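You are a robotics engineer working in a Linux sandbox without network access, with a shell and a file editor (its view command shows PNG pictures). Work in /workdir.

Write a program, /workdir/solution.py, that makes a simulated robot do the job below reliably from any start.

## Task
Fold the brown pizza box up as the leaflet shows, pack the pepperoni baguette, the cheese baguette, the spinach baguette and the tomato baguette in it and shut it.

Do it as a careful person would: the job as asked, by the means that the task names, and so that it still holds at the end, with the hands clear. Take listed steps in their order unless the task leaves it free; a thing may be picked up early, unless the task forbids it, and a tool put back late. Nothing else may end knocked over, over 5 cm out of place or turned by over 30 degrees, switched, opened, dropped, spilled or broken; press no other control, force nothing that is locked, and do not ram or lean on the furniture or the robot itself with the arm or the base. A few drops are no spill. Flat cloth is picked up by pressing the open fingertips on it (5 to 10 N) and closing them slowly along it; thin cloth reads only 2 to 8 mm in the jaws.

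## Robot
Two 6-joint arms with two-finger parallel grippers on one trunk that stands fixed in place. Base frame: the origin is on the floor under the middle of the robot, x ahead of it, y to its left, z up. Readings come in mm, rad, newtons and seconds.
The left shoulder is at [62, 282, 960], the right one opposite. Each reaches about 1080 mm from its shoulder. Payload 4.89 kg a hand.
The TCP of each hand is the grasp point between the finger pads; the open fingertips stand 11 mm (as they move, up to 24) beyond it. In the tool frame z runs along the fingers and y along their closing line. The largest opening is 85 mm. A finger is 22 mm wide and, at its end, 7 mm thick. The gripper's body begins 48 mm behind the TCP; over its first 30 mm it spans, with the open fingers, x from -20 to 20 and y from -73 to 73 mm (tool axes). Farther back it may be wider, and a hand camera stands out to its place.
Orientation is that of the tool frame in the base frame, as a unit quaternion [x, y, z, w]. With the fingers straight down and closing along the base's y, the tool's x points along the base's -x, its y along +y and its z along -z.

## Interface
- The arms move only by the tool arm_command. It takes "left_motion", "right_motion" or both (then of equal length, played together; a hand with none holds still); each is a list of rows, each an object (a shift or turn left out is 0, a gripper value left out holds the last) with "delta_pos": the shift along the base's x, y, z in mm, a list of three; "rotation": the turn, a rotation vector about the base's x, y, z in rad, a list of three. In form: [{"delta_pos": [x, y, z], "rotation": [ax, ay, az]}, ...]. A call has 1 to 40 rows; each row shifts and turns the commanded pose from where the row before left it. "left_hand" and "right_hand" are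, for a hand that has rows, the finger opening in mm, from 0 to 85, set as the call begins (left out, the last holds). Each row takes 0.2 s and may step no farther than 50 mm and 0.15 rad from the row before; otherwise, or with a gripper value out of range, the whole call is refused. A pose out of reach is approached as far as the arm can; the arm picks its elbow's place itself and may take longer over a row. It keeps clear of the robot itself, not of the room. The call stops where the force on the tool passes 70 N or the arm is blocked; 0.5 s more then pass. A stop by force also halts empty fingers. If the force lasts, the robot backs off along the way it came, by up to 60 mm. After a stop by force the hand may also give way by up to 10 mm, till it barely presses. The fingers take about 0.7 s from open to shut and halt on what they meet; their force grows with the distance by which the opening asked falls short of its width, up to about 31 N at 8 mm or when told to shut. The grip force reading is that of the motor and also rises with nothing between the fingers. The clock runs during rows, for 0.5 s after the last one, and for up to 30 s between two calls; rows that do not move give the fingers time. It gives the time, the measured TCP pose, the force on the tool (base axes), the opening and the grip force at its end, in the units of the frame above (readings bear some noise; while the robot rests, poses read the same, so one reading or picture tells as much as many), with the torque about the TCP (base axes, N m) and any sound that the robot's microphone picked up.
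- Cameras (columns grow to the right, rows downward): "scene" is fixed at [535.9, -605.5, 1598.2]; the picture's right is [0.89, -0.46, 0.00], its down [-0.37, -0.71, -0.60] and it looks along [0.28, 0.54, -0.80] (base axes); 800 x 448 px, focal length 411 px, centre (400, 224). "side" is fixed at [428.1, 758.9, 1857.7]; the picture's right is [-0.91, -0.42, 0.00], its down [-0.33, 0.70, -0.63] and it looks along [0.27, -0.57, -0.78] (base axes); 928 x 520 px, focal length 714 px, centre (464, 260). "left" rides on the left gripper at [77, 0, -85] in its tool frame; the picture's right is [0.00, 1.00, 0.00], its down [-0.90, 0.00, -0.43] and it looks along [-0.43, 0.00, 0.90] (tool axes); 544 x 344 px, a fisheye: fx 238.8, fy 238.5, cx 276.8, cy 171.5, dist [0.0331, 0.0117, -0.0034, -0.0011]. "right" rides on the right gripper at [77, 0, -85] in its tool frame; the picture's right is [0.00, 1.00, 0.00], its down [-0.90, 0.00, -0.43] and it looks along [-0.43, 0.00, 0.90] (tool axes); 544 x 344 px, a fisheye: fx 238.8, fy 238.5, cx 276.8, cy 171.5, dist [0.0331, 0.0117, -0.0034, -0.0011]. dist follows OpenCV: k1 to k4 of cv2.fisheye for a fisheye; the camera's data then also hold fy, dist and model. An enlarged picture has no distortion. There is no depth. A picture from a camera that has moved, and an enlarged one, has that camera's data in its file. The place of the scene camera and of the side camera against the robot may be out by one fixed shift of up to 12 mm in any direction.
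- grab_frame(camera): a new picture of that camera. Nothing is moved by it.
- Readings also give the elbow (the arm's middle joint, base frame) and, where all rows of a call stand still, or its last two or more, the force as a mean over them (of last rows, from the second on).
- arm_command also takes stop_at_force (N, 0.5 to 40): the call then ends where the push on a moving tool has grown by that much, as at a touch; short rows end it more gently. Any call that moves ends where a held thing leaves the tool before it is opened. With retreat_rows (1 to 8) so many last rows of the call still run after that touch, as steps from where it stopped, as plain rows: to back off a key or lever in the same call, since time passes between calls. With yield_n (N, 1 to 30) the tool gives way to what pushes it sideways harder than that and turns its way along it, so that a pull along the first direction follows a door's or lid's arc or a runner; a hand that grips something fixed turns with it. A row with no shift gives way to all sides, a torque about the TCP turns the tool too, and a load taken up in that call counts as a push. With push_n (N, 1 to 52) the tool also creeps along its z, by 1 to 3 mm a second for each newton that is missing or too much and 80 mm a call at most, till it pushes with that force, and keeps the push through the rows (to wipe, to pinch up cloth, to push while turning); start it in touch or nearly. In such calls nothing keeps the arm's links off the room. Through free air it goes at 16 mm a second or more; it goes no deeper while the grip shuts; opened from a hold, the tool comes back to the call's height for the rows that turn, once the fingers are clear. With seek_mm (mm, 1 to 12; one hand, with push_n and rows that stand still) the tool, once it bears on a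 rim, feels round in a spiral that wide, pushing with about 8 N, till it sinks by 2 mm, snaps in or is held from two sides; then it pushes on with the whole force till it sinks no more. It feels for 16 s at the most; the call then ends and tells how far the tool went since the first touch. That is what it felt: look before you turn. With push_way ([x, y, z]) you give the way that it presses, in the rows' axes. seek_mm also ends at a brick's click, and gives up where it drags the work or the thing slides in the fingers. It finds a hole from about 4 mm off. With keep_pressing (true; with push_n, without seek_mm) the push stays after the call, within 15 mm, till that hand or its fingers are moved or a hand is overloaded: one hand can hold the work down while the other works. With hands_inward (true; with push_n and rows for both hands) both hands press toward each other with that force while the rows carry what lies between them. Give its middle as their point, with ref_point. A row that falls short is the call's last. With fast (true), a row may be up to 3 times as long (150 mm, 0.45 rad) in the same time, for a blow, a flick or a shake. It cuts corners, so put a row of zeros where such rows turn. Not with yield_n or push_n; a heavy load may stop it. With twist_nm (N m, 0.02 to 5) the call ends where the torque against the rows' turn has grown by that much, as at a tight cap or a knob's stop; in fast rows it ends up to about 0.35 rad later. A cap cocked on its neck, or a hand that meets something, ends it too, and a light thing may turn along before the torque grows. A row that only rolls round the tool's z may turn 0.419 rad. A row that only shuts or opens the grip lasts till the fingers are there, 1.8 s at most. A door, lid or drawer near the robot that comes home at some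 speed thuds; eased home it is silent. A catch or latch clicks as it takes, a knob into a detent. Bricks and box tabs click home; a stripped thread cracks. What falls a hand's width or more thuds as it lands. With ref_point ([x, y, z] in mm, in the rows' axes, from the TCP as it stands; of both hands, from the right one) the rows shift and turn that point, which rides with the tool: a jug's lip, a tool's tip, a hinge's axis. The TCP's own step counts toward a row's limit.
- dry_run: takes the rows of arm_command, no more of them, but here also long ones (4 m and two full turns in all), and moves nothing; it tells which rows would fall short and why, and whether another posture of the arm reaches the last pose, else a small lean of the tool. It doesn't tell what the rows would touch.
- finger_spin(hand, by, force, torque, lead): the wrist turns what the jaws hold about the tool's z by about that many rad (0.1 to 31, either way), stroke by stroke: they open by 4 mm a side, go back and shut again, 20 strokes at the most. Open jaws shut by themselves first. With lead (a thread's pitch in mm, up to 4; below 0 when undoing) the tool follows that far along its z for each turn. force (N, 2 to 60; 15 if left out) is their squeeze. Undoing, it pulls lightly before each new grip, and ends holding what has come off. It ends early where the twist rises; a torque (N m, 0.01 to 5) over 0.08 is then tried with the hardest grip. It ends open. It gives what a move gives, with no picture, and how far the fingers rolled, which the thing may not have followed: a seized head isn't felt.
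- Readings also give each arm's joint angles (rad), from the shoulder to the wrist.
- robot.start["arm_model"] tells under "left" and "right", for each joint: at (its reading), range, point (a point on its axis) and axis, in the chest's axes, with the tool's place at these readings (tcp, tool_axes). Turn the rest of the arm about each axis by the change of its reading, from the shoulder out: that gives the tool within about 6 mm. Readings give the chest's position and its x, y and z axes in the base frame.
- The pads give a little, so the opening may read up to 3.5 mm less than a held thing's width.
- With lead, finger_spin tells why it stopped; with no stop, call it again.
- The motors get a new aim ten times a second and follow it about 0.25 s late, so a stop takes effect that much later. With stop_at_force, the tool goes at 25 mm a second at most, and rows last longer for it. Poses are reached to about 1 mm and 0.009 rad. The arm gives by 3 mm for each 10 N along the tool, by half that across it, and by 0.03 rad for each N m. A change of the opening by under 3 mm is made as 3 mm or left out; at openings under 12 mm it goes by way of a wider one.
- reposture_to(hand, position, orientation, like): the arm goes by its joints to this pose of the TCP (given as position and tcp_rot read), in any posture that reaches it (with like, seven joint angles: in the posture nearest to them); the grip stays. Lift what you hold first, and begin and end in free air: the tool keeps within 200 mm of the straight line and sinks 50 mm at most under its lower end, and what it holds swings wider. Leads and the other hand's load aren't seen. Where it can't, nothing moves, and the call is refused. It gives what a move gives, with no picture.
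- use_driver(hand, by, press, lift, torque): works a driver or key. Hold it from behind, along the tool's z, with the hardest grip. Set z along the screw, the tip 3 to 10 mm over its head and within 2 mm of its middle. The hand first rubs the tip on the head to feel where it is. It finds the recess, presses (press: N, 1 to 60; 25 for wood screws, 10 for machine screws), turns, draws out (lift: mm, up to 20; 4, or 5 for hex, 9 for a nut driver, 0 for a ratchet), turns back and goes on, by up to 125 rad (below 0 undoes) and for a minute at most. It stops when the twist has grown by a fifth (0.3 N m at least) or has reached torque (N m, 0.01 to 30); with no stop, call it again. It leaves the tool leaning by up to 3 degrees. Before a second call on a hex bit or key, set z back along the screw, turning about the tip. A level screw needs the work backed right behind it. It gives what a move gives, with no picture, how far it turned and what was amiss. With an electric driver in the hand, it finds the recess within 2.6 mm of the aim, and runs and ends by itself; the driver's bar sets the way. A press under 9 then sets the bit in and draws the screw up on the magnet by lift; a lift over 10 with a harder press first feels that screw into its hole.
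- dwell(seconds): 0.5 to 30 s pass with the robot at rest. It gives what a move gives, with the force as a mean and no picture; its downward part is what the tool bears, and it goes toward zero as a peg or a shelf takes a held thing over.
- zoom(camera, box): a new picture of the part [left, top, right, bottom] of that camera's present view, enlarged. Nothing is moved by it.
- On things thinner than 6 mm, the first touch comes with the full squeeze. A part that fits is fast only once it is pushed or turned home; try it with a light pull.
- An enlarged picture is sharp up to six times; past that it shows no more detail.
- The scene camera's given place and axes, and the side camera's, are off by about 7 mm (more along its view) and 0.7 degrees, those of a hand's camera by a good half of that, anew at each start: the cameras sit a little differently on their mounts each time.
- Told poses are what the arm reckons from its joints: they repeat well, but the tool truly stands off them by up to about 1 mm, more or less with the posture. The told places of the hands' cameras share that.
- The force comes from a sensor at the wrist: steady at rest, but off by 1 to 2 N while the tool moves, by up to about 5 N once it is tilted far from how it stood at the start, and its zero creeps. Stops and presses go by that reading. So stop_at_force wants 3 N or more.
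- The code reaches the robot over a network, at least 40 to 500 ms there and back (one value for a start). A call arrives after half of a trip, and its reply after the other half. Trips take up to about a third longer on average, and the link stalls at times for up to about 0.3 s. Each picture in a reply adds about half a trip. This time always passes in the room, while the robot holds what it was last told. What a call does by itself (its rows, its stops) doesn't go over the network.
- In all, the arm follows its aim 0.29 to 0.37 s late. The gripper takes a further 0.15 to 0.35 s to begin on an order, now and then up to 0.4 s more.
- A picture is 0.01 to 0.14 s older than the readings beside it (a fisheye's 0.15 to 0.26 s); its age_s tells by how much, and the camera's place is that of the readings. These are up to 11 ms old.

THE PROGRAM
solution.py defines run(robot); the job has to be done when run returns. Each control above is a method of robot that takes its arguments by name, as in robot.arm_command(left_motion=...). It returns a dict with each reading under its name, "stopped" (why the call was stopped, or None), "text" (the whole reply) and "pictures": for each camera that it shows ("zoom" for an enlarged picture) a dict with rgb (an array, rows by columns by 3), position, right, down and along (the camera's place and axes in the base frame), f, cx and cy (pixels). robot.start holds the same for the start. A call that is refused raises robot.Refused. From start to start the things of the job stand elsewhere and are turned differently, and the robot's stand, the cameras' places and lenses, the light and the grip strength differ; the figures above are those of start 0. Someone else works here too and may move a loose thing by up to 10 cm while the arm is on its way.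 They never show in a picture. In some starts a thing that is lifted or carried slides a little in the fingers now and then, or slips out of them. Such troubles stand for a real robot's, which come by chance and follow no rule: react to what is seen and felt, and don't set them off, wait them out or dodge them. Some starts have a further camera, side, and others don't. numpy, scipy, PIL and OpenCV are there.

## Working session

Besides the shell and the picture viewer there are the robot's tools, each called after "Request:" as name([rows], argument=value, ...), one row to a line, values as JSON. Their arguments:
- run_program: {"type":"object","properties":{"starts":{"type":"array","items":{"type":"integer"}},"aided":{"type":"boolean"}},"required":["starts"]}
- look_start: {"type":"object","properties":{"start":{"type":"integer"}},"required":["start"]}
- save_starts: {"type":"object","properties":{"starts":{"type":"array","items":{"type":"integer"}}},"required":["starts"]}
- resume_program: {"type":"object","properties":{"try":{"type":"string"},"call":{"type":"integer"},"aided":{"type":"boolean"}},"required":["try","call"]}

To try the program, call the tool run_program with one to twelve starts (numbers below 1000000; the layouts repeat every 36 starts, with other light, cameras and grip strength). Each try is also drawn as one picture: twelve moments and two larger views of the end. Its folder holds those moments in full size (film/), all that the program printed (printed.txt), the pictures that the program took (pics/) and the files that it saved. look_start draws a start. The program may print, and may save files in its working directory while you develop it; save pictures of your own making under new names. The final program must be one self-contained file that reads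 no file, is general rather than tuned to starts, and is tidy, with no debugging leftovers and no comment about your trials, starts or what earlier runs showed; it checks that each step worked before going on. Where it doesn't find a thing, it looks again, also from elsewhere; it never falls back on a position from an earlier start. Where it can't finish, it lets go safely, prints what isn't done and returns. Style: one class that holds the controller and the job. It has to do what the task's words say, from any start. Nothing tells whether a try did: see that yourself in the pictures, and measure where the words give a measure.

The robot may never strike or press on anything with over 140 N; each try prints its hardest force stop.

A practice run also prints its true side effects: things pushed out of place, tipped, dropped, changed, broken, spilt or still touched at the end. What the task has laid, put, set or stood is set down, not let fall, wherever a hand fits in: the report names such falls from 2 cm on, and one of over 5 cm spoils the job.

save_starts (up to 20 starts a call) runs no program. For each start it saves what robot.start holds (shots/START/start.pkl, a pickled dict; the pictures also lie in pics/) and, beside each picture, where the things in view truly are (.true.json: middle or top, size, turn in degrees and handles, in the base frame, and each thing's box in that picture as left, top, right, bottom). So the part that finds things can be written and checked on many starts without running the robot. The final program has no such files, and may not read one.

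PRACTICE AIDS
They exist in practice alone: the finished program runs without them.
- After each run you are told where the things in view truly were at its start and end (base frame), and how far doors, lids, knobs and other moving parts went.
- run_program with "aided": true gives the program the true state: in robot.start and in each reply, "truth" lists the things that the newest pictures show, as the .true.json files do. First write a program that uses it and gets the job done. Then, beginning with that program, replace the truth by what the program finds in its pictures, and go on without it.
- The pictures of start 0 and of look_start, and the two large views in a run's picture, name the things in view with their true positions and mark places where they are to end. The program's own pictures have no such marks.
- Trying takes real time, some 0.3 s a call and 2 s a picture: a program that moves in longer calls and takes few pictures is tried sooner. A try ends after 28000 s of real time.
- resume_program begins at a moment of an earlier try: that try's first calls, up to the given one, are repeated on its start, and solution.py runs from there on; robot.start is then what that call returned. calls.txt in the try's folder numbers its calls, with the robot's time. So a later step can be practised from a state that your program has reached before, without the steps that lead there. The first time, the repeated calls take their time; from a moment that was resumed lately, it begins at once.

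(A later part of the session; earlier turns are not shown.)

```bash
cd /workdir && wc -l src/*.py
```

```text
  157 src/a_head.py
  154 src/b_motion.py
  169 src/c_vision.py
   98 src/d_scene.py
   98 src/e_plan.py
  134 src/f_paths.py
  351 src/g_fold.py
  140 src/h_pack.py
   21 src/y_job.py
    2 src/z_run.py
 1324 total
```

```bash
cd /workdir && cat src/a_head.py src/b_motion.py
```

```text
"""Fold the pizza box as the leaflet shows, pack the four baguettes in it and shut it.

Lengths are in mm and angles in degrees.  The box frame has its origin under the middle of the
box's base, Y toward the front wall and Z up.  A pose is a pair (TCP position, rotation matrix).
"""
import contextlib
import itertools
import re

import cv2
import numpy as np
from scipy.ndimage import distance_transform_edt
from scipy.optimize import least_squares
from scipy.spatial import cKDTree
from scipy.spatial.transform import Rotation

EX, EY, UP = np.eye(3)
HANDS = ('left', 'right')
OTHER = {'left': 'right', 'right': 'left'}
SIDE = {'left': 1, 'right': -1}
TABLE = 740.0
BOARD_TOP = 8.0
GRID = np.stack(np.meshgrid(np.arange(250, 1260, 4.0), np.arange(-850, 700, 4.0), TABLE, indexing='ij'), -1)[:, :, 0]
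ROOM_CORNER, ROOM_CELL, ROOM_CELLS = (200, -900, TABLE), 10.0, (125, 170, 60)
# Balls that cover a hand (middles in the tool frame), the radii of these and of the arm's, and a margin that is ample.
HAND_BALLS = ((0, 28, 5), (0, -28, 5), (0, 35, -50), (0, -35, -50), (77, 0, -85), (0, 0, -150))
RADII = np.array([22, 22, 42, 42, 30, 48, 62, 60, 62, 48, 48, 48, 62, 66, 60])
AMPLE = 35

# The blank: parent panel, a point of the crease, the way the panel lies from it, its outline.
CARD = 3.0
PANELS = {
    'base': (None, None, None, [(-119, -86.5), (119, -86.5), (119, 86.5), (-119, 86.5)]),
    'front': ('base', (0, 86.5), (0, 1), [(-120.5, 86.5), (120.5, 86.5), (120.5, 139.5), (-120.5, 139.5)]),
    'top': ('front', (0, 139.5), (0, 1), [(-116.2, 139.5), (116.2, 139.5), (116.2, 146.2), (-116.2, 146.2)]),
    'inner': ('top', (0, 146.2), (0, 1), [(-116.2, 146.2), (116.2, 146.2), (113.3, 196.5), (-113.3, 196.5)]),
    'back': ('base', (0, -86.5), (0, -1), [(-120.5, -86.5), (120.5, -86.5), (120.5, -139.7), (-120.5, -139.7)]),
    'lid': ('back', (0, -139.7), (0, -1), [(-115, -139.7), (115, -139.7), (115, -303), (-115, -303)]),
    'flap': ('lid', (0, -303), (0, -1), [(-110, -303), (110, -303), (99.6, -346), (-99.6, -346)]),
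}
for _x in (-1, 1):
    PANELS['side', _x] = ('base', (119 * _x, 0), (_x, 0),
                          [(x * _x, y) for x, y in ((119, -83.3), (172, -83.3), (172, 83.3), (119, 83.3))])
    PANELS['wing', _x] = ('lid', (114.6 * _x, 0), (_x, 0),
                          [(x * _x, y) for x, y in ((114.6, -145), (130, -151.5), (146, -168), (160, -193.6), (160, -277), (114.6, -295))])
    PANELS['tab', _x] = ('inner', (0, 196.5), (0, 1), [(x * _x, y) for x, y in ((49, 196.5), (84, 196.5), (83, 200), (50, 200))])
    for _y in (-1, 1):
        PANELS['ear', _x, _y] = (('side', _x), (0, 83.2 * _y), (0, _y),
                                 [(x * _x, y * _y) for x, y in ((122.5, 83.2), (170, 83.2), (170, 122), (160, 142.6), (122.5, 142.6))])
LOCKED = {'front': 89.5, 'top': 81, 'inner': 99, ('side', 1): 89, ('side', -1): 89, ('ear', 1, 1): 89, ('ear', -1, 1): 89}
SHUT = {'back': 88, 'lid': 92, 'flap': 87}

# Each baguette, where across the box it is set down, and where it is then pushed to.
PACKING = (('pepperoni', -55, -82), ('cheese', 55, 82), ('spinach', -8, -35), ('tomato', 24, 24))
# Grips on a baguette, for ever longer reach: how far from its middle, the leans along and across it, and a skew.
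GRIPS = ((0, 0, 0, 0), (15, 15, 0, 0), (20, 25, 0, 0), (20, 20, 10, 0), (28, 30, 10, 0), (30, 35, 10, 15), (30, 35, 10, 28))


def vec(*values):
    return np.array(values, float)


def unit(v):
    return v / np.linalg.norm(v, axis=-1, keepdims=True)


def cos(degrees):
    return np.cos(np.radians(degrees))


def sin(degrees):
    return np.sin(np.radians(degrees))


def turn(axis, degrees):
    return Rotation.from_rotvec(np.radians(degrees) * np.asarray(axis, float)).as_matrix()


def tool_axes(fingers, camera_side):
    """The rotation of a tool whose fingers point one way and whose camera stands toward the other."""
    z = unit(fingers)
    x = unit(camera_side - z * (camera_side @ z))
    return np.column_stack([x, np.cross(z, x), z])


def leaning(toward, degrees, camera_side):
    """The rotation of a tool that points down, with its wrist leaning toward one side."""
    return tool_axes(-UP * cos(degrees) - unit(toward) * sin(degrees), camera_side)


def fingertip(opening=0, side=0):
    """In the tool frame: the end of the pad on that side, or the spot between both ends."""
    return vec(0, side * opening / 2, np.interp(opening, (0, 20, 48, 70, 85), (24.5, 24, 21, 16, 11)))


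def pad_toward(way, axes, opening):
    """In the tool frame: the end of the pad that stands toward the given way."""
    return fingertip(opening, np.sign(axes[:, 1] @ way))


def tool_pose(point, axes, tip=fingertip()):
    """The pose that puts a spot of the tool at a point."""
    return np.asarray(point, float) - axes @ tip, axes


def shifted(pose, shift):
    return pose[0] + shift, pose[1]


def box_frame(place):
    """Origin and axes of a box that stands at place = (x, y, yaw)."""
    return vec(place[0], place[1], TABLE), turn(UP, place[2])


def panel_frames(folds):
    """For each panel, the rotation and shift that take the flat blank's middle plane into the box frame."""
    frames = {'base': (np.eye(3), UP * CARD / 2)}
    for name, (parent, crease, way, _) in PANELS.items():
        if parent:
            rot, shift = frames[parent]
            fold, crease = turn((way[1], -way[0], 0), folds.get(name, 0)), vec(*crease, 0)
            frames[name] = rot @ fold, shift + rot @ (crease - fold @ crease)
    return frames


def project(cam, points):
    """Pixels at which a fisheye camera shows the points."""
    d = (points - cam['position']) @ cam['axes']
    r = np.hypot(d[..., 0], d[..., 1]) + 1e-9
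    t = np.arctan2(r, d[..., 2])
    bent = t * np.polyval([*cam['dist'][::-1], 1], t * t)
    return cam['centre'] + cam['focal'] * d[..., :2] * (bent / r)[..., None]


def rays(cam, pixels):
    """Unit directions, in the base frame, in which a fisheye camera sees the pixels."""
    flat = (pixels - cam['centre']) / cam['focal']
    bent = t = np.linalg.norm(flat, axis=-1, keepdims=True) + 1e-9
    for _ in range(6):
        t = bent / np.polyval([*cam['dist'][::-1], 1], t * t)
    return np.concatenate([flat / bent * np.sin(t), np.cos(t)], -1) @ cam['axes'].T


def sample(image, cam, points):
    """The image's values where the points show; NaN off the picture."""
    pixels = project(cam, points).astype(np.float32)
    return cv2.remap(image, pixels[..., 0], pixels[..., 1], cv2.INTER_LINEAR, borderValue=(np.nan,) * 4)


class Unfinished(Exception):
    """A step could not be completed."""


class Blocked(Unfinished):
    """A hand met something hard or could not get to its aim."""


class PizzaBoxJob:
    """The controller of the two arms, and the job."""

    def __init__(self, robot):
        self.robot, self.reply = robot, robot.start
        self.aim = {hand: self.pose(hand) for hand in HANDS}
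        self.base = {hand: np.add(robot.start['chest position'], robot.start['arm_model'][hand]['point'][0]) for hand in HANDS}
        self.cast, self.mount = {}, {hand: np.zeros(7) for hand in HANDS}
        self.place, self.folds, self.fixed, self.stint = None, {}, set(), None
        self.clicks, self.packed = 0, []
        self.edge, self.board, self.obstacles, self.room = None, None, None, None

    # ------------------------------------------------------------------ moving the arms

    def note(self, reply):
        self.reply = reply
        self.clicks += sum(line.count('click') for line in reply['text'].split('\n') if 'heard' in line)

    def pose(self, hand):
        return vec(*self.reply[hand + '_position']), Rotation.from_quat(self.reply[hand + '_tcp_rot']).as_matrix()

    def world(self, pose):
        origin, axes = box_frame(self.place)
        return origin + axes @ pose[0], axes @ pose[1]

    def local(self, pose):
        origin, axes = box_frame(self.place)
        return (pose[0] - origin) @ axes, axes.T @ pose[1]

    def spot(self, hand, tip):
        """Where a spot of the tool is, in the box frame."""
        position, axes = self.local(self.pose(hand))
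        return position + axes @ tip

    def force(self, hand):
        """The force on the tool, in the box's axes."""
        return vec(*self.reply[hand + '_force']) @ box_frame(self.place)[1]

    def opening(self, hand):
        return self.reply[hand + '_opening']

    def wait(self, seconds):
        self.note(self.robot.dwell(seconds=seconds))

    @staticmethod
    def subdivide(start, path, step):
        """The poses and rows of short steps along a path."""
        track = []
        for position, rot in path:
            shift, swing = position - start[0], Rotation.from_matrix(rot @ start[1].T).as_rotvec()
            count = int(max(np.linalg.norm(shift) / step, np.linalg.norm(swing) / 0.13)) + 1
            row = {'delta_pos': (shift / count).tolist(), 'rotation': (swing / count).tolist()}
            track += [((start[0] + share * shift, Rotation.from_rotvec(share * swing).as_matrix() @ start[1]), row)
                      for share in np.arange(1, count + 1) / count]
            start = position, rot
        return track

    def drive(self, paths, openings=None, step=40, rest=2, **options):
        """Move the hands together along their paths (base frame); False where a touch ended that as asked."""
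        options.update({hand + '_hand': float(width) for hand, width in (openings or {}).items() if width is not None})
        paths = {hand: list(path) or [self.aim[hand]] for hand, path in paths.items()}
        for _ in range(20):
            tracks = {hand: self.subdivide(self.aim[hand], path, step) for hand, path in paths.items()}
            length = max(map(len, tracks.values())) + rest
            for track in tracks.values():
                track += [(track[-1][0], {'delta_pos': [0, 0, 0]})] * (length - len(track))
            self.note(self.robot.arm_command(**{hand + '_motion': [row for _, row in track[:40]] for hand, track in tracks.items()}, **options))
            stopped, done = self.reply['stopped'], min(length, 40)
            for hand, track in tracks.items():
                goal, reached = track[done - 1][0], self.pose(hand)
                short = f'{hand} hand out of reach' in self.reply['text']
                self.aim[hand] = reached if stopped or short or 'push_n' in options else goal
                if short and (np.linalg.norm(reached[0] - goal[0]) > 12 or np.abs(reached[1] - goal[1]).max() > 0.1):
                    raise Blocked(f'the {hand} hand fell short of its aim')
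            if stopped and 'held thing' in stopped:
                done = int(re.search(r'row (\d+)', stopped + ' row 1')[1]) - 1
            elif stopped and 'stop_at_force' in options:
                return False
            elif stopped:
                raise Blocked(stopped)
            elif done == length:
                return True
            paths = {hand: [pose for pose, _ in track[done:max(length - rest, done + 1)]] for hand, track in tracks.items()}
        raise Blocked('the hands keep being stopped')

    def follow(self, hand, path, opening=None, **options):
        """Move one hand along a path in the box frame."""
        return self.drive({hand: [self.world(pose) for pose in path]}, {hand: opening}, **options)

    def grip(self, hand, opening):
        """Set the fingers, and tell where they halted."""
        self.follow(hand, [], opening, rest=5)
        return self.opening(hand)

    def wrist(self, hand, position, fingers):
        """The wrist's centre, the axis that the wrist rolls from, and the normal of the arm's plane."""
        centre = position - 242 * fingers
        out = centre - self.base[hand]
        heading = np.arctan2(out[..., 1], out[..., 0]) + SIDE[hand] * np.arcsin(134 / np.maximum(np.hypot(out[..., 0], out[..., 1]), 135))
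        across = np.stack([-np.sin(heading), np.cos(heading), 0 * heading], -1)
        return centre, -unit(np.cross(fingers, across)), across

    def roll(self, hand, position, rot):
        zero = self.wrist(hand, position, rot[..., 2])[1]
        return np.degrees(np.arctan2((np.cross(zero, rot[..., 0]) * rot[..., 2]).sum(-1), (zero * rot[..., 0]).sum(-1)))

    def glide(self, hand, start, goal):
        """A straight path (base frame) on which the wrist rolls the way that its joint allows."""
        rolls = [self.roll(hand, *pose) for pose in (start, goal)]
        swing = abs(rolls[1] - rolls[0]) + np.degrees(np.arccos(np.clip(start[1][:, 2] @ goal[1][:, 2], -1, 1)))
        path = []
        for share in np.linspace(0, 1, int(max(np.linalg.norm(goal[0] - start[0]) / 38, swing / 6.5)) + 2)[1:]:
            position, fingers = start[0] + share * (goal[0] - start[0]), unit(start[1][:, 2] * (1 - share) + goal[1][:, 2] * share)
            zero = self.wrist(hand, position, fingers)[1]
            path.append((position, tool_axes(fingers, turn(fingers, rolls[0] + share * (rolls[1] - rolls[0])) @ zero)))
        return path

    def route(self, hand, goal):
        """A path (base frame) through free air: straight, or by the detour that keeps best clear of the other arm."""
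        start = self.aim[hand]
        straight = self.glide(hand, start, goal)
        paths = [straight]
        for share, way, lift in itertools.product((0.5, 0.15, 0.85), (0 * EX, EY * SIDE[hand], -EX, EX), (0, 110)):
            via = shifted(straight[int(share * len(straight))], 140 * way + lift * UP)
            paths.append(self.glide(hand, start, via) + self.glide(hand, via, goal))
        others = self.balls(OTHER[hand], *self.aim[OTHER[hand]])[None]
        lacks = [np.maximum(12 - self.margin(hand, *map(np.array, zip(*path)), others), 0) for path in paths]
        return paths[np.argmin([(lack ** 2).sum() + 5 * len(lack) for lack in lacks])]

    def fly(self, hand, goal, opening=None, rest=2):
        """Go through free air to a pose in the box frame."""
        self.drive({hand: self.route(hand, self.world(goal))}, {hand: opening}, rest=rest)
        if rest >= 2:
            self.aim[hand] = self.pose(hand)

    def rise(self, hand, height):
        """Lift the TCP straight up to a height over the table."""
        position, rot = self.aim[hand]
        if position[2] < TABLE + height:
            self.drive({hand: [(vec(position[0], position[1], TABLE + height), rot)]}, rest=0)

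    def park(self, hand):
        """Take a hand up and out of the other's way."""
        goal = vec(450, 400 if hand == 'left' else -540, 1080), tool_axes(-UP, -EX)
        if np.linalg.norm(self.aim[hand][0] - goal[0]) > 10:
            self.rise(hand, 300 if hand == 'right' and 'back' in self.folds else 130)
            self.drive({hand: self.route(hand, goal)})

    def look(self, hand, load=()):
        """A new view from a hand, blind where that hand or its load (corners in the tool frame) hides the scene."""
        view = self.develop(hand, self.robot.grab_frame(camera=hand)['pictures'][hand])
        self.hide_hand(view, self.pose(hand), self.opening(hand), load)
        return view
```

```bash
cd /workdir && cat src/c_vision.py src/d_scene.py
```

```text
    # ------------------------------------------------------------------ seeing the box

    def develop(self, hand, picture):
        """A view: the picture with its brightness and its likeness to card, and the camera's told data."""
        rgb = picture['rgb'].astype(np.float32)
        log = np.log(rgb + 6)
        grey = rgb.mean(2)
        if hand not in self.cast:
            neutral = (grey > 60) & (rgb.max(2) < 245)
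            self.cast[hand] = np.median((log - log.mean(2, keepdims=True))[neutral], axis=0)
        log -= self.cast[hand]
        warmth = log[..., 0] - log[..., 2]
        card = np.clip(warmth / 0.55, -0.2, 1.1)
        card[cv2.blur(grey, (3, 3)) < 42] = np.nan
        cam = {'position': np.array(picture['position'], float), 'dist': list(picture['dist']),
               'axes': np.column_stack([picture[k] for k in ('right', 'down', 'along')]),
               'focal': vec(picture['f'], picture['fy']), 'centre': vec(picture['cx'], picture['cy']) - 0.5}
        return {'hand': hand, 'log': log, 'grey': grey, 'card': card, 'told': cam}

    def camera(self, view, mount=None):
        """The view's camera, corrected for how it truly sits on the hand."""
        mount = self.mount[view['hand']] if mount is None else mount
        cam = view['told']
        return dict(cam, position=cam['position'] + cam['axes'] @ mount[:3], axes=cam['axes'] @ turn(mount[3:6], 1),
                    swell=mount[6])

    def hide_hand(self, view, pose, opening, load):
        pad, tip = opening / 2, fingertip(opening)[2]
        finger = [[(14, pad - 2, tip + 2), (14, pad + 10, tip + 2), (14, pad - 2, tip - 42), (14, pad + 17, tip - 42)],
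                  [(16, pad - 2, tip - 36), (14, pad + 26, tip - 42), (20, 0, -58), (14, 66, -58)], [(32, 0, -47), (32, 42, -47), (40, 0, -70), (40, 42, -70)]]
        solids = [[(x * a, y * b, z) for x, y, z in part for a in (-1, 1)] for part in finger for b in (-1, 1)]
        hidden = np.zeros(view['card'].shape, np.uint8)
        for corners in filter(len, solids + [load]):
            points = np.concatenate([np.linspace(a, b, 6) for a, b in itertools.combinations(np.array(corners, float), 2)])
            pixels = project(self.camera(view), pose[0] + points @ pose[1].T)
            cv2.fillConvexPoly(hidden, cv2.convexHull(np.rint(pixels).astype(np.int32)), 1)
        view['hidden'] = hidden > 0
        view['card'][view['hidden']] = np.nan

    @staticmethod
    def rim(folds, step=8):
        """Points along all panels' edges in the box frame, with each edge's way, and the panel's normal and middle."""
        rows = []
        for name, (rot, shift) in panel_frames(folds).items():
            corners = np.array([(*corner, 0) for corner in PANELS[name][3]], float) @ rot.T + shift
            for a, b in zip(corners, np.roll(corners, -1, 0)):
                count = int(np.linalg.norm(b - a) / step + 0.01)
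                rows += [(a + (b - a) * (k + 0.5) / count, unit(b - a), rot[:, 2], corners.mean(0)) for k in range(count)]
        return np.array(rows).transpose(1, 0, 2)

    @staticmethod
    def crossings(folds, eye, points):
        """How far along each ray from the eye, as a share of the way to its point, the first card lies."""
        nearest = np.full(len(points), np.inf)
        for name, (rot, shift) in panel_frames(folds).items():
            start, ways = (eye - shift) @ rot, (points - eye) @ rot
            outline = np.array(PANELS[name][3], float)
            sides = np.roll(outline, -1, 0) - outline
            for face in (-CARD / 2, CARD / 2):
                share = (face - start[2]) / (ways[:, 2] + 1e-9)
                off = (start[:2] + share[:, None] * ways[:, :2])[:, None] - outline
                across = sides[:, 0] * off[..., 1] - sides[:, 1] * off[..., 0]
                hit = (share > 0) & ((across >= 0).all(1) | (across <= 0).all(1))
                nearest[hit] = np.minimum(nearest[hit], share[hit])
        return nearest

    def silhouette(self, folds, eye, step=8):
        """The box's outline as seen from the eye (box frame): which rim points, where, and the way out."""
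        points, along, normal, middle = self.rim(folds, step)
        out = unit(np.cross(points - eye, along))
        out *= np.sign(((points - middle) * out).sum(1))[:, None]
        points = points + normal * np.sign((normal * out).sum(1))[:, None] * CARD / 2
        free = np.isinf(self.crossings(folds, eye, points + 2 * out)) & np.isinf(self.crossings(folds, eye, points + 9 * out))
        return free, points[free], out[free]

    def find_edges(self, view, place, folds, reach):
        """Match the box's outline to the card's edges in a view, looking so far to either side."""
        cam, (origin, axes) = self.camera(view), box_frame(place)
        free, points, out = self.silhouette(folds, (cam['position'] - origin) @ axes)
        world, out = origin + points @ axes.T, out @ axes.T
        pixel = np.linalg.norm(world - cam['position'], axis=1) / cam['focal'][0]
        steps = np.arange(-reach - 4, reach + 4.1, 0.5)
        profile = sample(view['card'], cam, world[:, None] + (pixel[:, None] * steps)[..., None] * out[:, None])
        fall = (profile[:, :-8] - profile[:, 8:])[:, 4:-4] + 0.5 * (profile[:, :-16] - profile[:, 16:])
        score = np.nan_to_num(fall, nan=-1) * (1 - 0.3 * (steps[8:-8] / reach) ** 2)
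        best = score.argmax(1)
        around = np.nan_to_num(profile)[np.arange(len(best))[:, None], best[:, None] + np.arange(2, 15)]
        drop = np.maximum(around[:, :-1] - around[:, 1:], 0) ** 2 + 1e-9
        shift = steps[best] + 1.25 + 0.5 * (drop @ np.arange(12)) / drop.sum(1)
        seen = np.isfinite(profile[:, len(steps) // 2 - 8:len(steps) // 2 + 9]).all(1)
        good = score.max(1) > 0.5
        target = project(cam, world + (pixel * shift)[:, None] * out)
        across = project(cam, world + out) - project(cam, world)
        return {'view': view, 'which': np.flatnonzero(free)[good], 'points': points[good], 'target': target[good],
                'across': (across / (across ** 2).sum(1, keepdims=True))[good], 'seen': max(seen.sum(), good.sum())}

    def misfit(self, match, place, bend=0, mount=None):
        """Distances between the matched edges and the outline of a box at that place."""
        origin, axes = box_frame(place)
        cam = self.camera(match['view'], mount)
        pixels = project(cam, origin + (match['points'] + bend) @ axes.T)
        return ((pixels - match['target']) * match['across']).sum(1) + cam['swell'] * np.linalg.norm(match['across'], axis=1)

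    def fit_box(self, views, place, folds, reaches=(14, 6, 3), doubtful=()):
        """Refine the box's place and the angles of its loose panels; also tell what share of the outline agrees."""
        place, folds = np.array(place, float), dict(folds)
        loose = [name for name in folds if name not in self.fixed]
        trust = vec(0.1, 0.1, 0.1, *(0.1 if name in doubtful else 0.4 for name in loose))
        for reach in reaches:
            matches = [self.find_edges(view, place, folds, reach) for view in views]
            if sum(len(m['points']) for m in matches) < 20:
                return place, folds, 0.0
            rim = self.rim(folds)[0]
            sway = np.array([self.rim({**folds, name: folds.get(name, 0) + 1})[0] - rim for name in loose]).reshape(-1, *rim.shape)

            def errors(x):
                bend = np.tensordot(x[3:], sway, 1)
                misfits = np.concatenate([self.misfit(m, place + x[:3], bend[m['which']]) for m in matches])
                return np.concatenate([np.sign(misfits) * reach / 3 * np.sqrt(np.log1p((3 * misfits / reach) ** 2)), trust * x])

            fit = least_squares(errors, np.zeros(3 + len(loose)))
            place += fit.x[:3]
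            folds.update({name: folds.get(name, 0) + change for name, change in zip(loose, fit.x[3:])})
        close = np.abs(fit.fun[:-len(fit.x)]) < 1.4 * reach / 3
        return place, folds, close.sum() / max(sum(m['seen'] for m in matches), 40)

    def search_box(self, views, guess, folds, span, yaws):
        """The places near a guess at which the box's outline best parts card from what lies around it."""
        ticks = np.arange(-span, span + 1, 10.0)
        shifts = np.array([(x, y, 0) for x in ticks for y in ticks])
        found = []
        for yaw in guess[2] + np.asarray(yaws):
            origin, axes = box_frame((guess[0], guess[1], yaw))
            total = np.zeros(len(shifts))
            for view in views:
                cam = self.camera(view)
                _, points, out = self.silhouette(folds, (cam['position'] - origin) @ axes, 25)
                inside, outside = (sample(view['card'], cam, shifts[:, None] + origin + (points + k * out) @ axes.T) for k in (-12, 12))
                total += np.nan_to_num(np.clip(inside, 0, 1) - np.clip(outside, 0, 1)).mean(1)
            found.append((total.max(), *(origin + shifts[total.argmax()])[:2], yaw))
        return [vec(*row[1:]) for row in sorted(found, reverse=True)[:3]]

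    def covered(self, view, place, folds):
        """The pixels of a view that the box covers."""
        cam, (origin, axes) = self.camera(view), box_frame(place)
        drawn = np.zeros(view['card'].shape, np.uint8)
        for name, (rot, shift) in panel_frames(folds).items():
            corners = np.array([(*corner, 0) for corner in PANELS[name][3]], float) @ rot.T + shift
            outline = np.linspace(corners, np.roll(corners, -1, 0), 10, axis=1).reshape(-1, 3)
            cv2.fillPoly(drawn, [np.rint(project(cam, origin + outline @ axes.T)).astype(np.int32)], 1)
        return drawn

    def mismatch(self, view, place, folds):
        """The number of pixels in which a view and the box's silhouette disagree."""
        return np.nansum(np.abs(self.covered(view, place, folds) - np.clip(view['card'] / 0.3 - 0.5, 0, 1)))

    def calibrate(self, views):
        """Learn how the hand cameras sit from several views of the flat blank, and where that lies."""
        spread = np.tile([4, 4, 5, 0.4, 0.4, 0.4, 0.5], 2)
        for reach in (10, 4, 3):
            matches = [self.find_edges(view, self.place, {}, reach) for view in views]

            def errors(x):
                mounts = dict(zip(HANDS, x[3:].reshape(2, 7)))
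                return np.concatenate([0.3 * self.misfit(m, x[:3], 0, mounts[m['view']['hand']]) for m in matches] + [0.4 * x[3:] / spread])

            x = least_squares(errors, np.concatenate([self.place, *(self.mount[h] for h in HANDS)]), loss='soft_l1', f_scale=0.5).x
            self.place, self.mount = x[:3], dict(zip(HANDS, x[3:].reshape(2, 7)))

    # ------------------------------------------------------------------ seeing the table and what stands on it

    def table_map(self, view, image, height=0):
        """An image of the view, laid flat on a level plane over the table."""
        return sample(image, self.camera(view), GRID + UP * height)

    def find_table_edge(self, views):
        """The table's near edge: the unit vector into the table, and the edge's offset along it."""
        origin, axes = box_frame(self.place)
        local = (GRID - origin) @ axes
        covered = (np.abs(local[..., 0]) < 195) & (np.abs(local[..., 1] + 73) < 295)
        slopes = np.array([np.gradient(cv2.GaussianBlur(self.table_map(v, np.log(v['grey'] + 6)), (5, 5), 1.3)) for v in views])
        slope = np.ma.median(np.ma.masked_invalid(slopes), axis=0).filled(0)
        keep = ~covered & (np.isfinite(slopes[:, 0]).sum(0) >= 2)
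        spots, slope = GRID[keep] - origin, slope[:, keep].T
        best = (0, None, None)
        for angle in np.arange(-75, 75.1, 0.5):
            inward = vec(cos(angle), sin(angle), 0)
            votes = np.clip(slope @ inward[:2] - np.abs(slope @ vec(inward[1], -inward[0])), 0, 0.08)
            totals, ticks = np.histogram(spots @ inward, np.arange(-450, -60, 2.0), weights=votes)
            totals = np.convolve(totals, [1, 2, 3, 3, 2, 1], 'same')
            if totals.max() > best[0]:
                best = totals.max(), inward, ticks[totals.argmax()] + origin @ inward
        if best[0] < 15:
            raise Unfinished('the table edge was not found')
        return best[1:]

    def find_board(self, views):
        """The corners of the blue board that lies nearest to the robot, or None."""
        blue = np.fmax.reduce([self.table_map(v, v['log'][..., 2] - v['log'][..., 0], BOARD_TOP) for v in views]) > 0.8
        blue = cv2.morphologyEx(blue.astype(np.uint8), cv2.MORPH_CLOSE, np.ones((5, 5)))
        count, labels = cv2.connectedComponents(blue)
        boards = []
        for label in range(1, count):
            shape = cv2.minAreaRect(GRID[labels == label][:, :2].astype(np.float32))
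            if 130 < min(shape[1]) < 230 and 250 < max(shape[1]) < 400:
                boards.append(np.column_stack([cv2.boxPoints(shape), np.full(4, TABLE + BOARD_TOP)]))
        return min(boards, key=lambda corners: np.linalg.norm(corners.mean(0)[:2]), default=None)

    def find_obstacles(self, first, second):
        """Points of the tall things on the table, by matching two views of one camera."""
        old, new = (view['grey'].astype(np.uint8) for view in (first, second))
        clear = cv2.erode(np.isfinite(first['card']).astype(np.uint8), np.ones((3, 3)))
        marks = cv2.goodFeaturesToTrack(old, 900, 0.01, 4, mask=clear)
        eyes = [self.camera(view) for view in (first, second)]
        ways = rays(eyes[0], marks[:, 0])
        guess = project(eyes[1], eyes[0]['position'] + 650 * ways).astype(np.float32)[:, None]
        track = dict(winSize=(11, 11), maxLevel=2, flags=cv2.OPTFLOW_USE_INITIAL_FLOW)
        there = cv2.calcOpticalFlowPyrLK(old, new, marks, guess.copy(), **track)[0]
        back = cv2.calcOpticalFlowPyrLK(new, old, there, there + marks - guess, **track)[0]
        others, base = rays(eyes[1], there[:, 0]), eyes[1]['position'] - eyes[0]['position']
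        normal = np.cross(ways, others)
        depth = (np.cross(base, others) * normal).sum(1) / ((normal ** 2).sum(1) + 1e-12)
        points = eyes[0]['position'] + depth[:, None] * ways
        sound = (np.linalg.norm(back - marks, axis=2)[:, 0] < 0.4) & (np.linalg.norm(project(eyes[1], points) - there[:, 0], axis=1) < 0.7)
        inward, offset = self.edge
        points = points[sound & (depth > 250) & (depth < 1200) & (points @ inward > offset + 250)
                        & (points[:, 2] > TABLE + 45) & (points[:, 2] < TABLE + 320)]
        return points[cKDTree(points).query(points, 4)[0][:, -1] < 45] if len(points) > 4 else points[:0]

    def food(self, view):
        """How much each pixel looks like a baguette: warm on the table or the board, unlike card in the box."""
        log = view['log']
        food, redness = np.clip((log[..., :2].max(2) - log[..., 2]) / 0.12 - 0.8, 0, 1), log[..., 0] - log[..., 1]
        box = self.covered(view, self.place, self.folds)
        food[cv2.dilate(box, np.ones((9, 9))) > 0] = 0
        inside = (cv2.erode(box, np.ones((7, 7))) > 0) & ~view['hidden']
        if inside.any():
            off = redness[inside] - np.median(redness[inside])
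            food[inside] = np.clip(np.maximum(-off - 0.04, off - 0.15) / 0.05, 0, 1)
        food[view['hidden']] = 0
        return food

    def find_baguettes(self, view, around, span):
        """The level baguettes about a point, at its height: the middle, the way along, and a score for each topping."""
        ticks, steps = np.arange(-span, span + 1, 2.0), np.arange(-80, 81, 2.0)
        grid = around + ticks[:, None, None] * EX + ticks[:, None] * EY
        food = np.nan_to_num(sample(self.food(view), self.camera(view), grid))
        ways, scores = [vec(cos(angle), sin(angle), 0) for angle in range(0, 180, 3)], []
        for way in ways:
            along, across = np.abs(steps[:, None] * way[0] + steps * way[1]), np.abs(steps[:, None] * way[1] - steps * way[0])
            outside = np.hypot(np.maximum(along - 46, 0), np.maximum(across - 4, 0)) - 19
            body, ring = np.clip(-outside / 2, 0, 1), np.clip(np.minimum(outside, 10 - outside) / 2, 0, 1)
            scores.append(cv2.filter2D(food, -1, body / body.sum() - ring / ring.sum(), borderType=cv2.BORDER_CONSTANT))
        score, turns, found = np.max(scores, axis=0), np.argmax(scores, axis=0), []
        score[grid @ self.edge[0] < self.edge[1]] = 0
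        while score.max() > 0.42:
            best = np.unravel_index(score.argmax(), score.shape)
            middle, way = grid[best], ways[turns[best]]
            score[(np.abs((grid - middle) @ way) < 100) & (np.abs((grid - middle) @ np.cross(UP, way)) < 38)] = 0
            top = sample(view['log'], self.camera(view), middle + 6 * UP + np.arange(-56, 57, 2.0)[:, None, None] * way
                         + np.arange(-14, 15, 2.0)[:, None] * np.cross(UP, way))
            redness = np.nan_to_num(top[..., 0] - top[..., 1])
            red, green = (redness > 0.3).astype(np.float32), (redness < -0.08).mean()
            found.append((middle, way, {'pepperoni': cv2.blur(red, (6, 6)).max() - red.mean(), 'cheese': -red.mean() - green,
                                        'spinach': green, 'tomato': red.mean()}))
        return found
```

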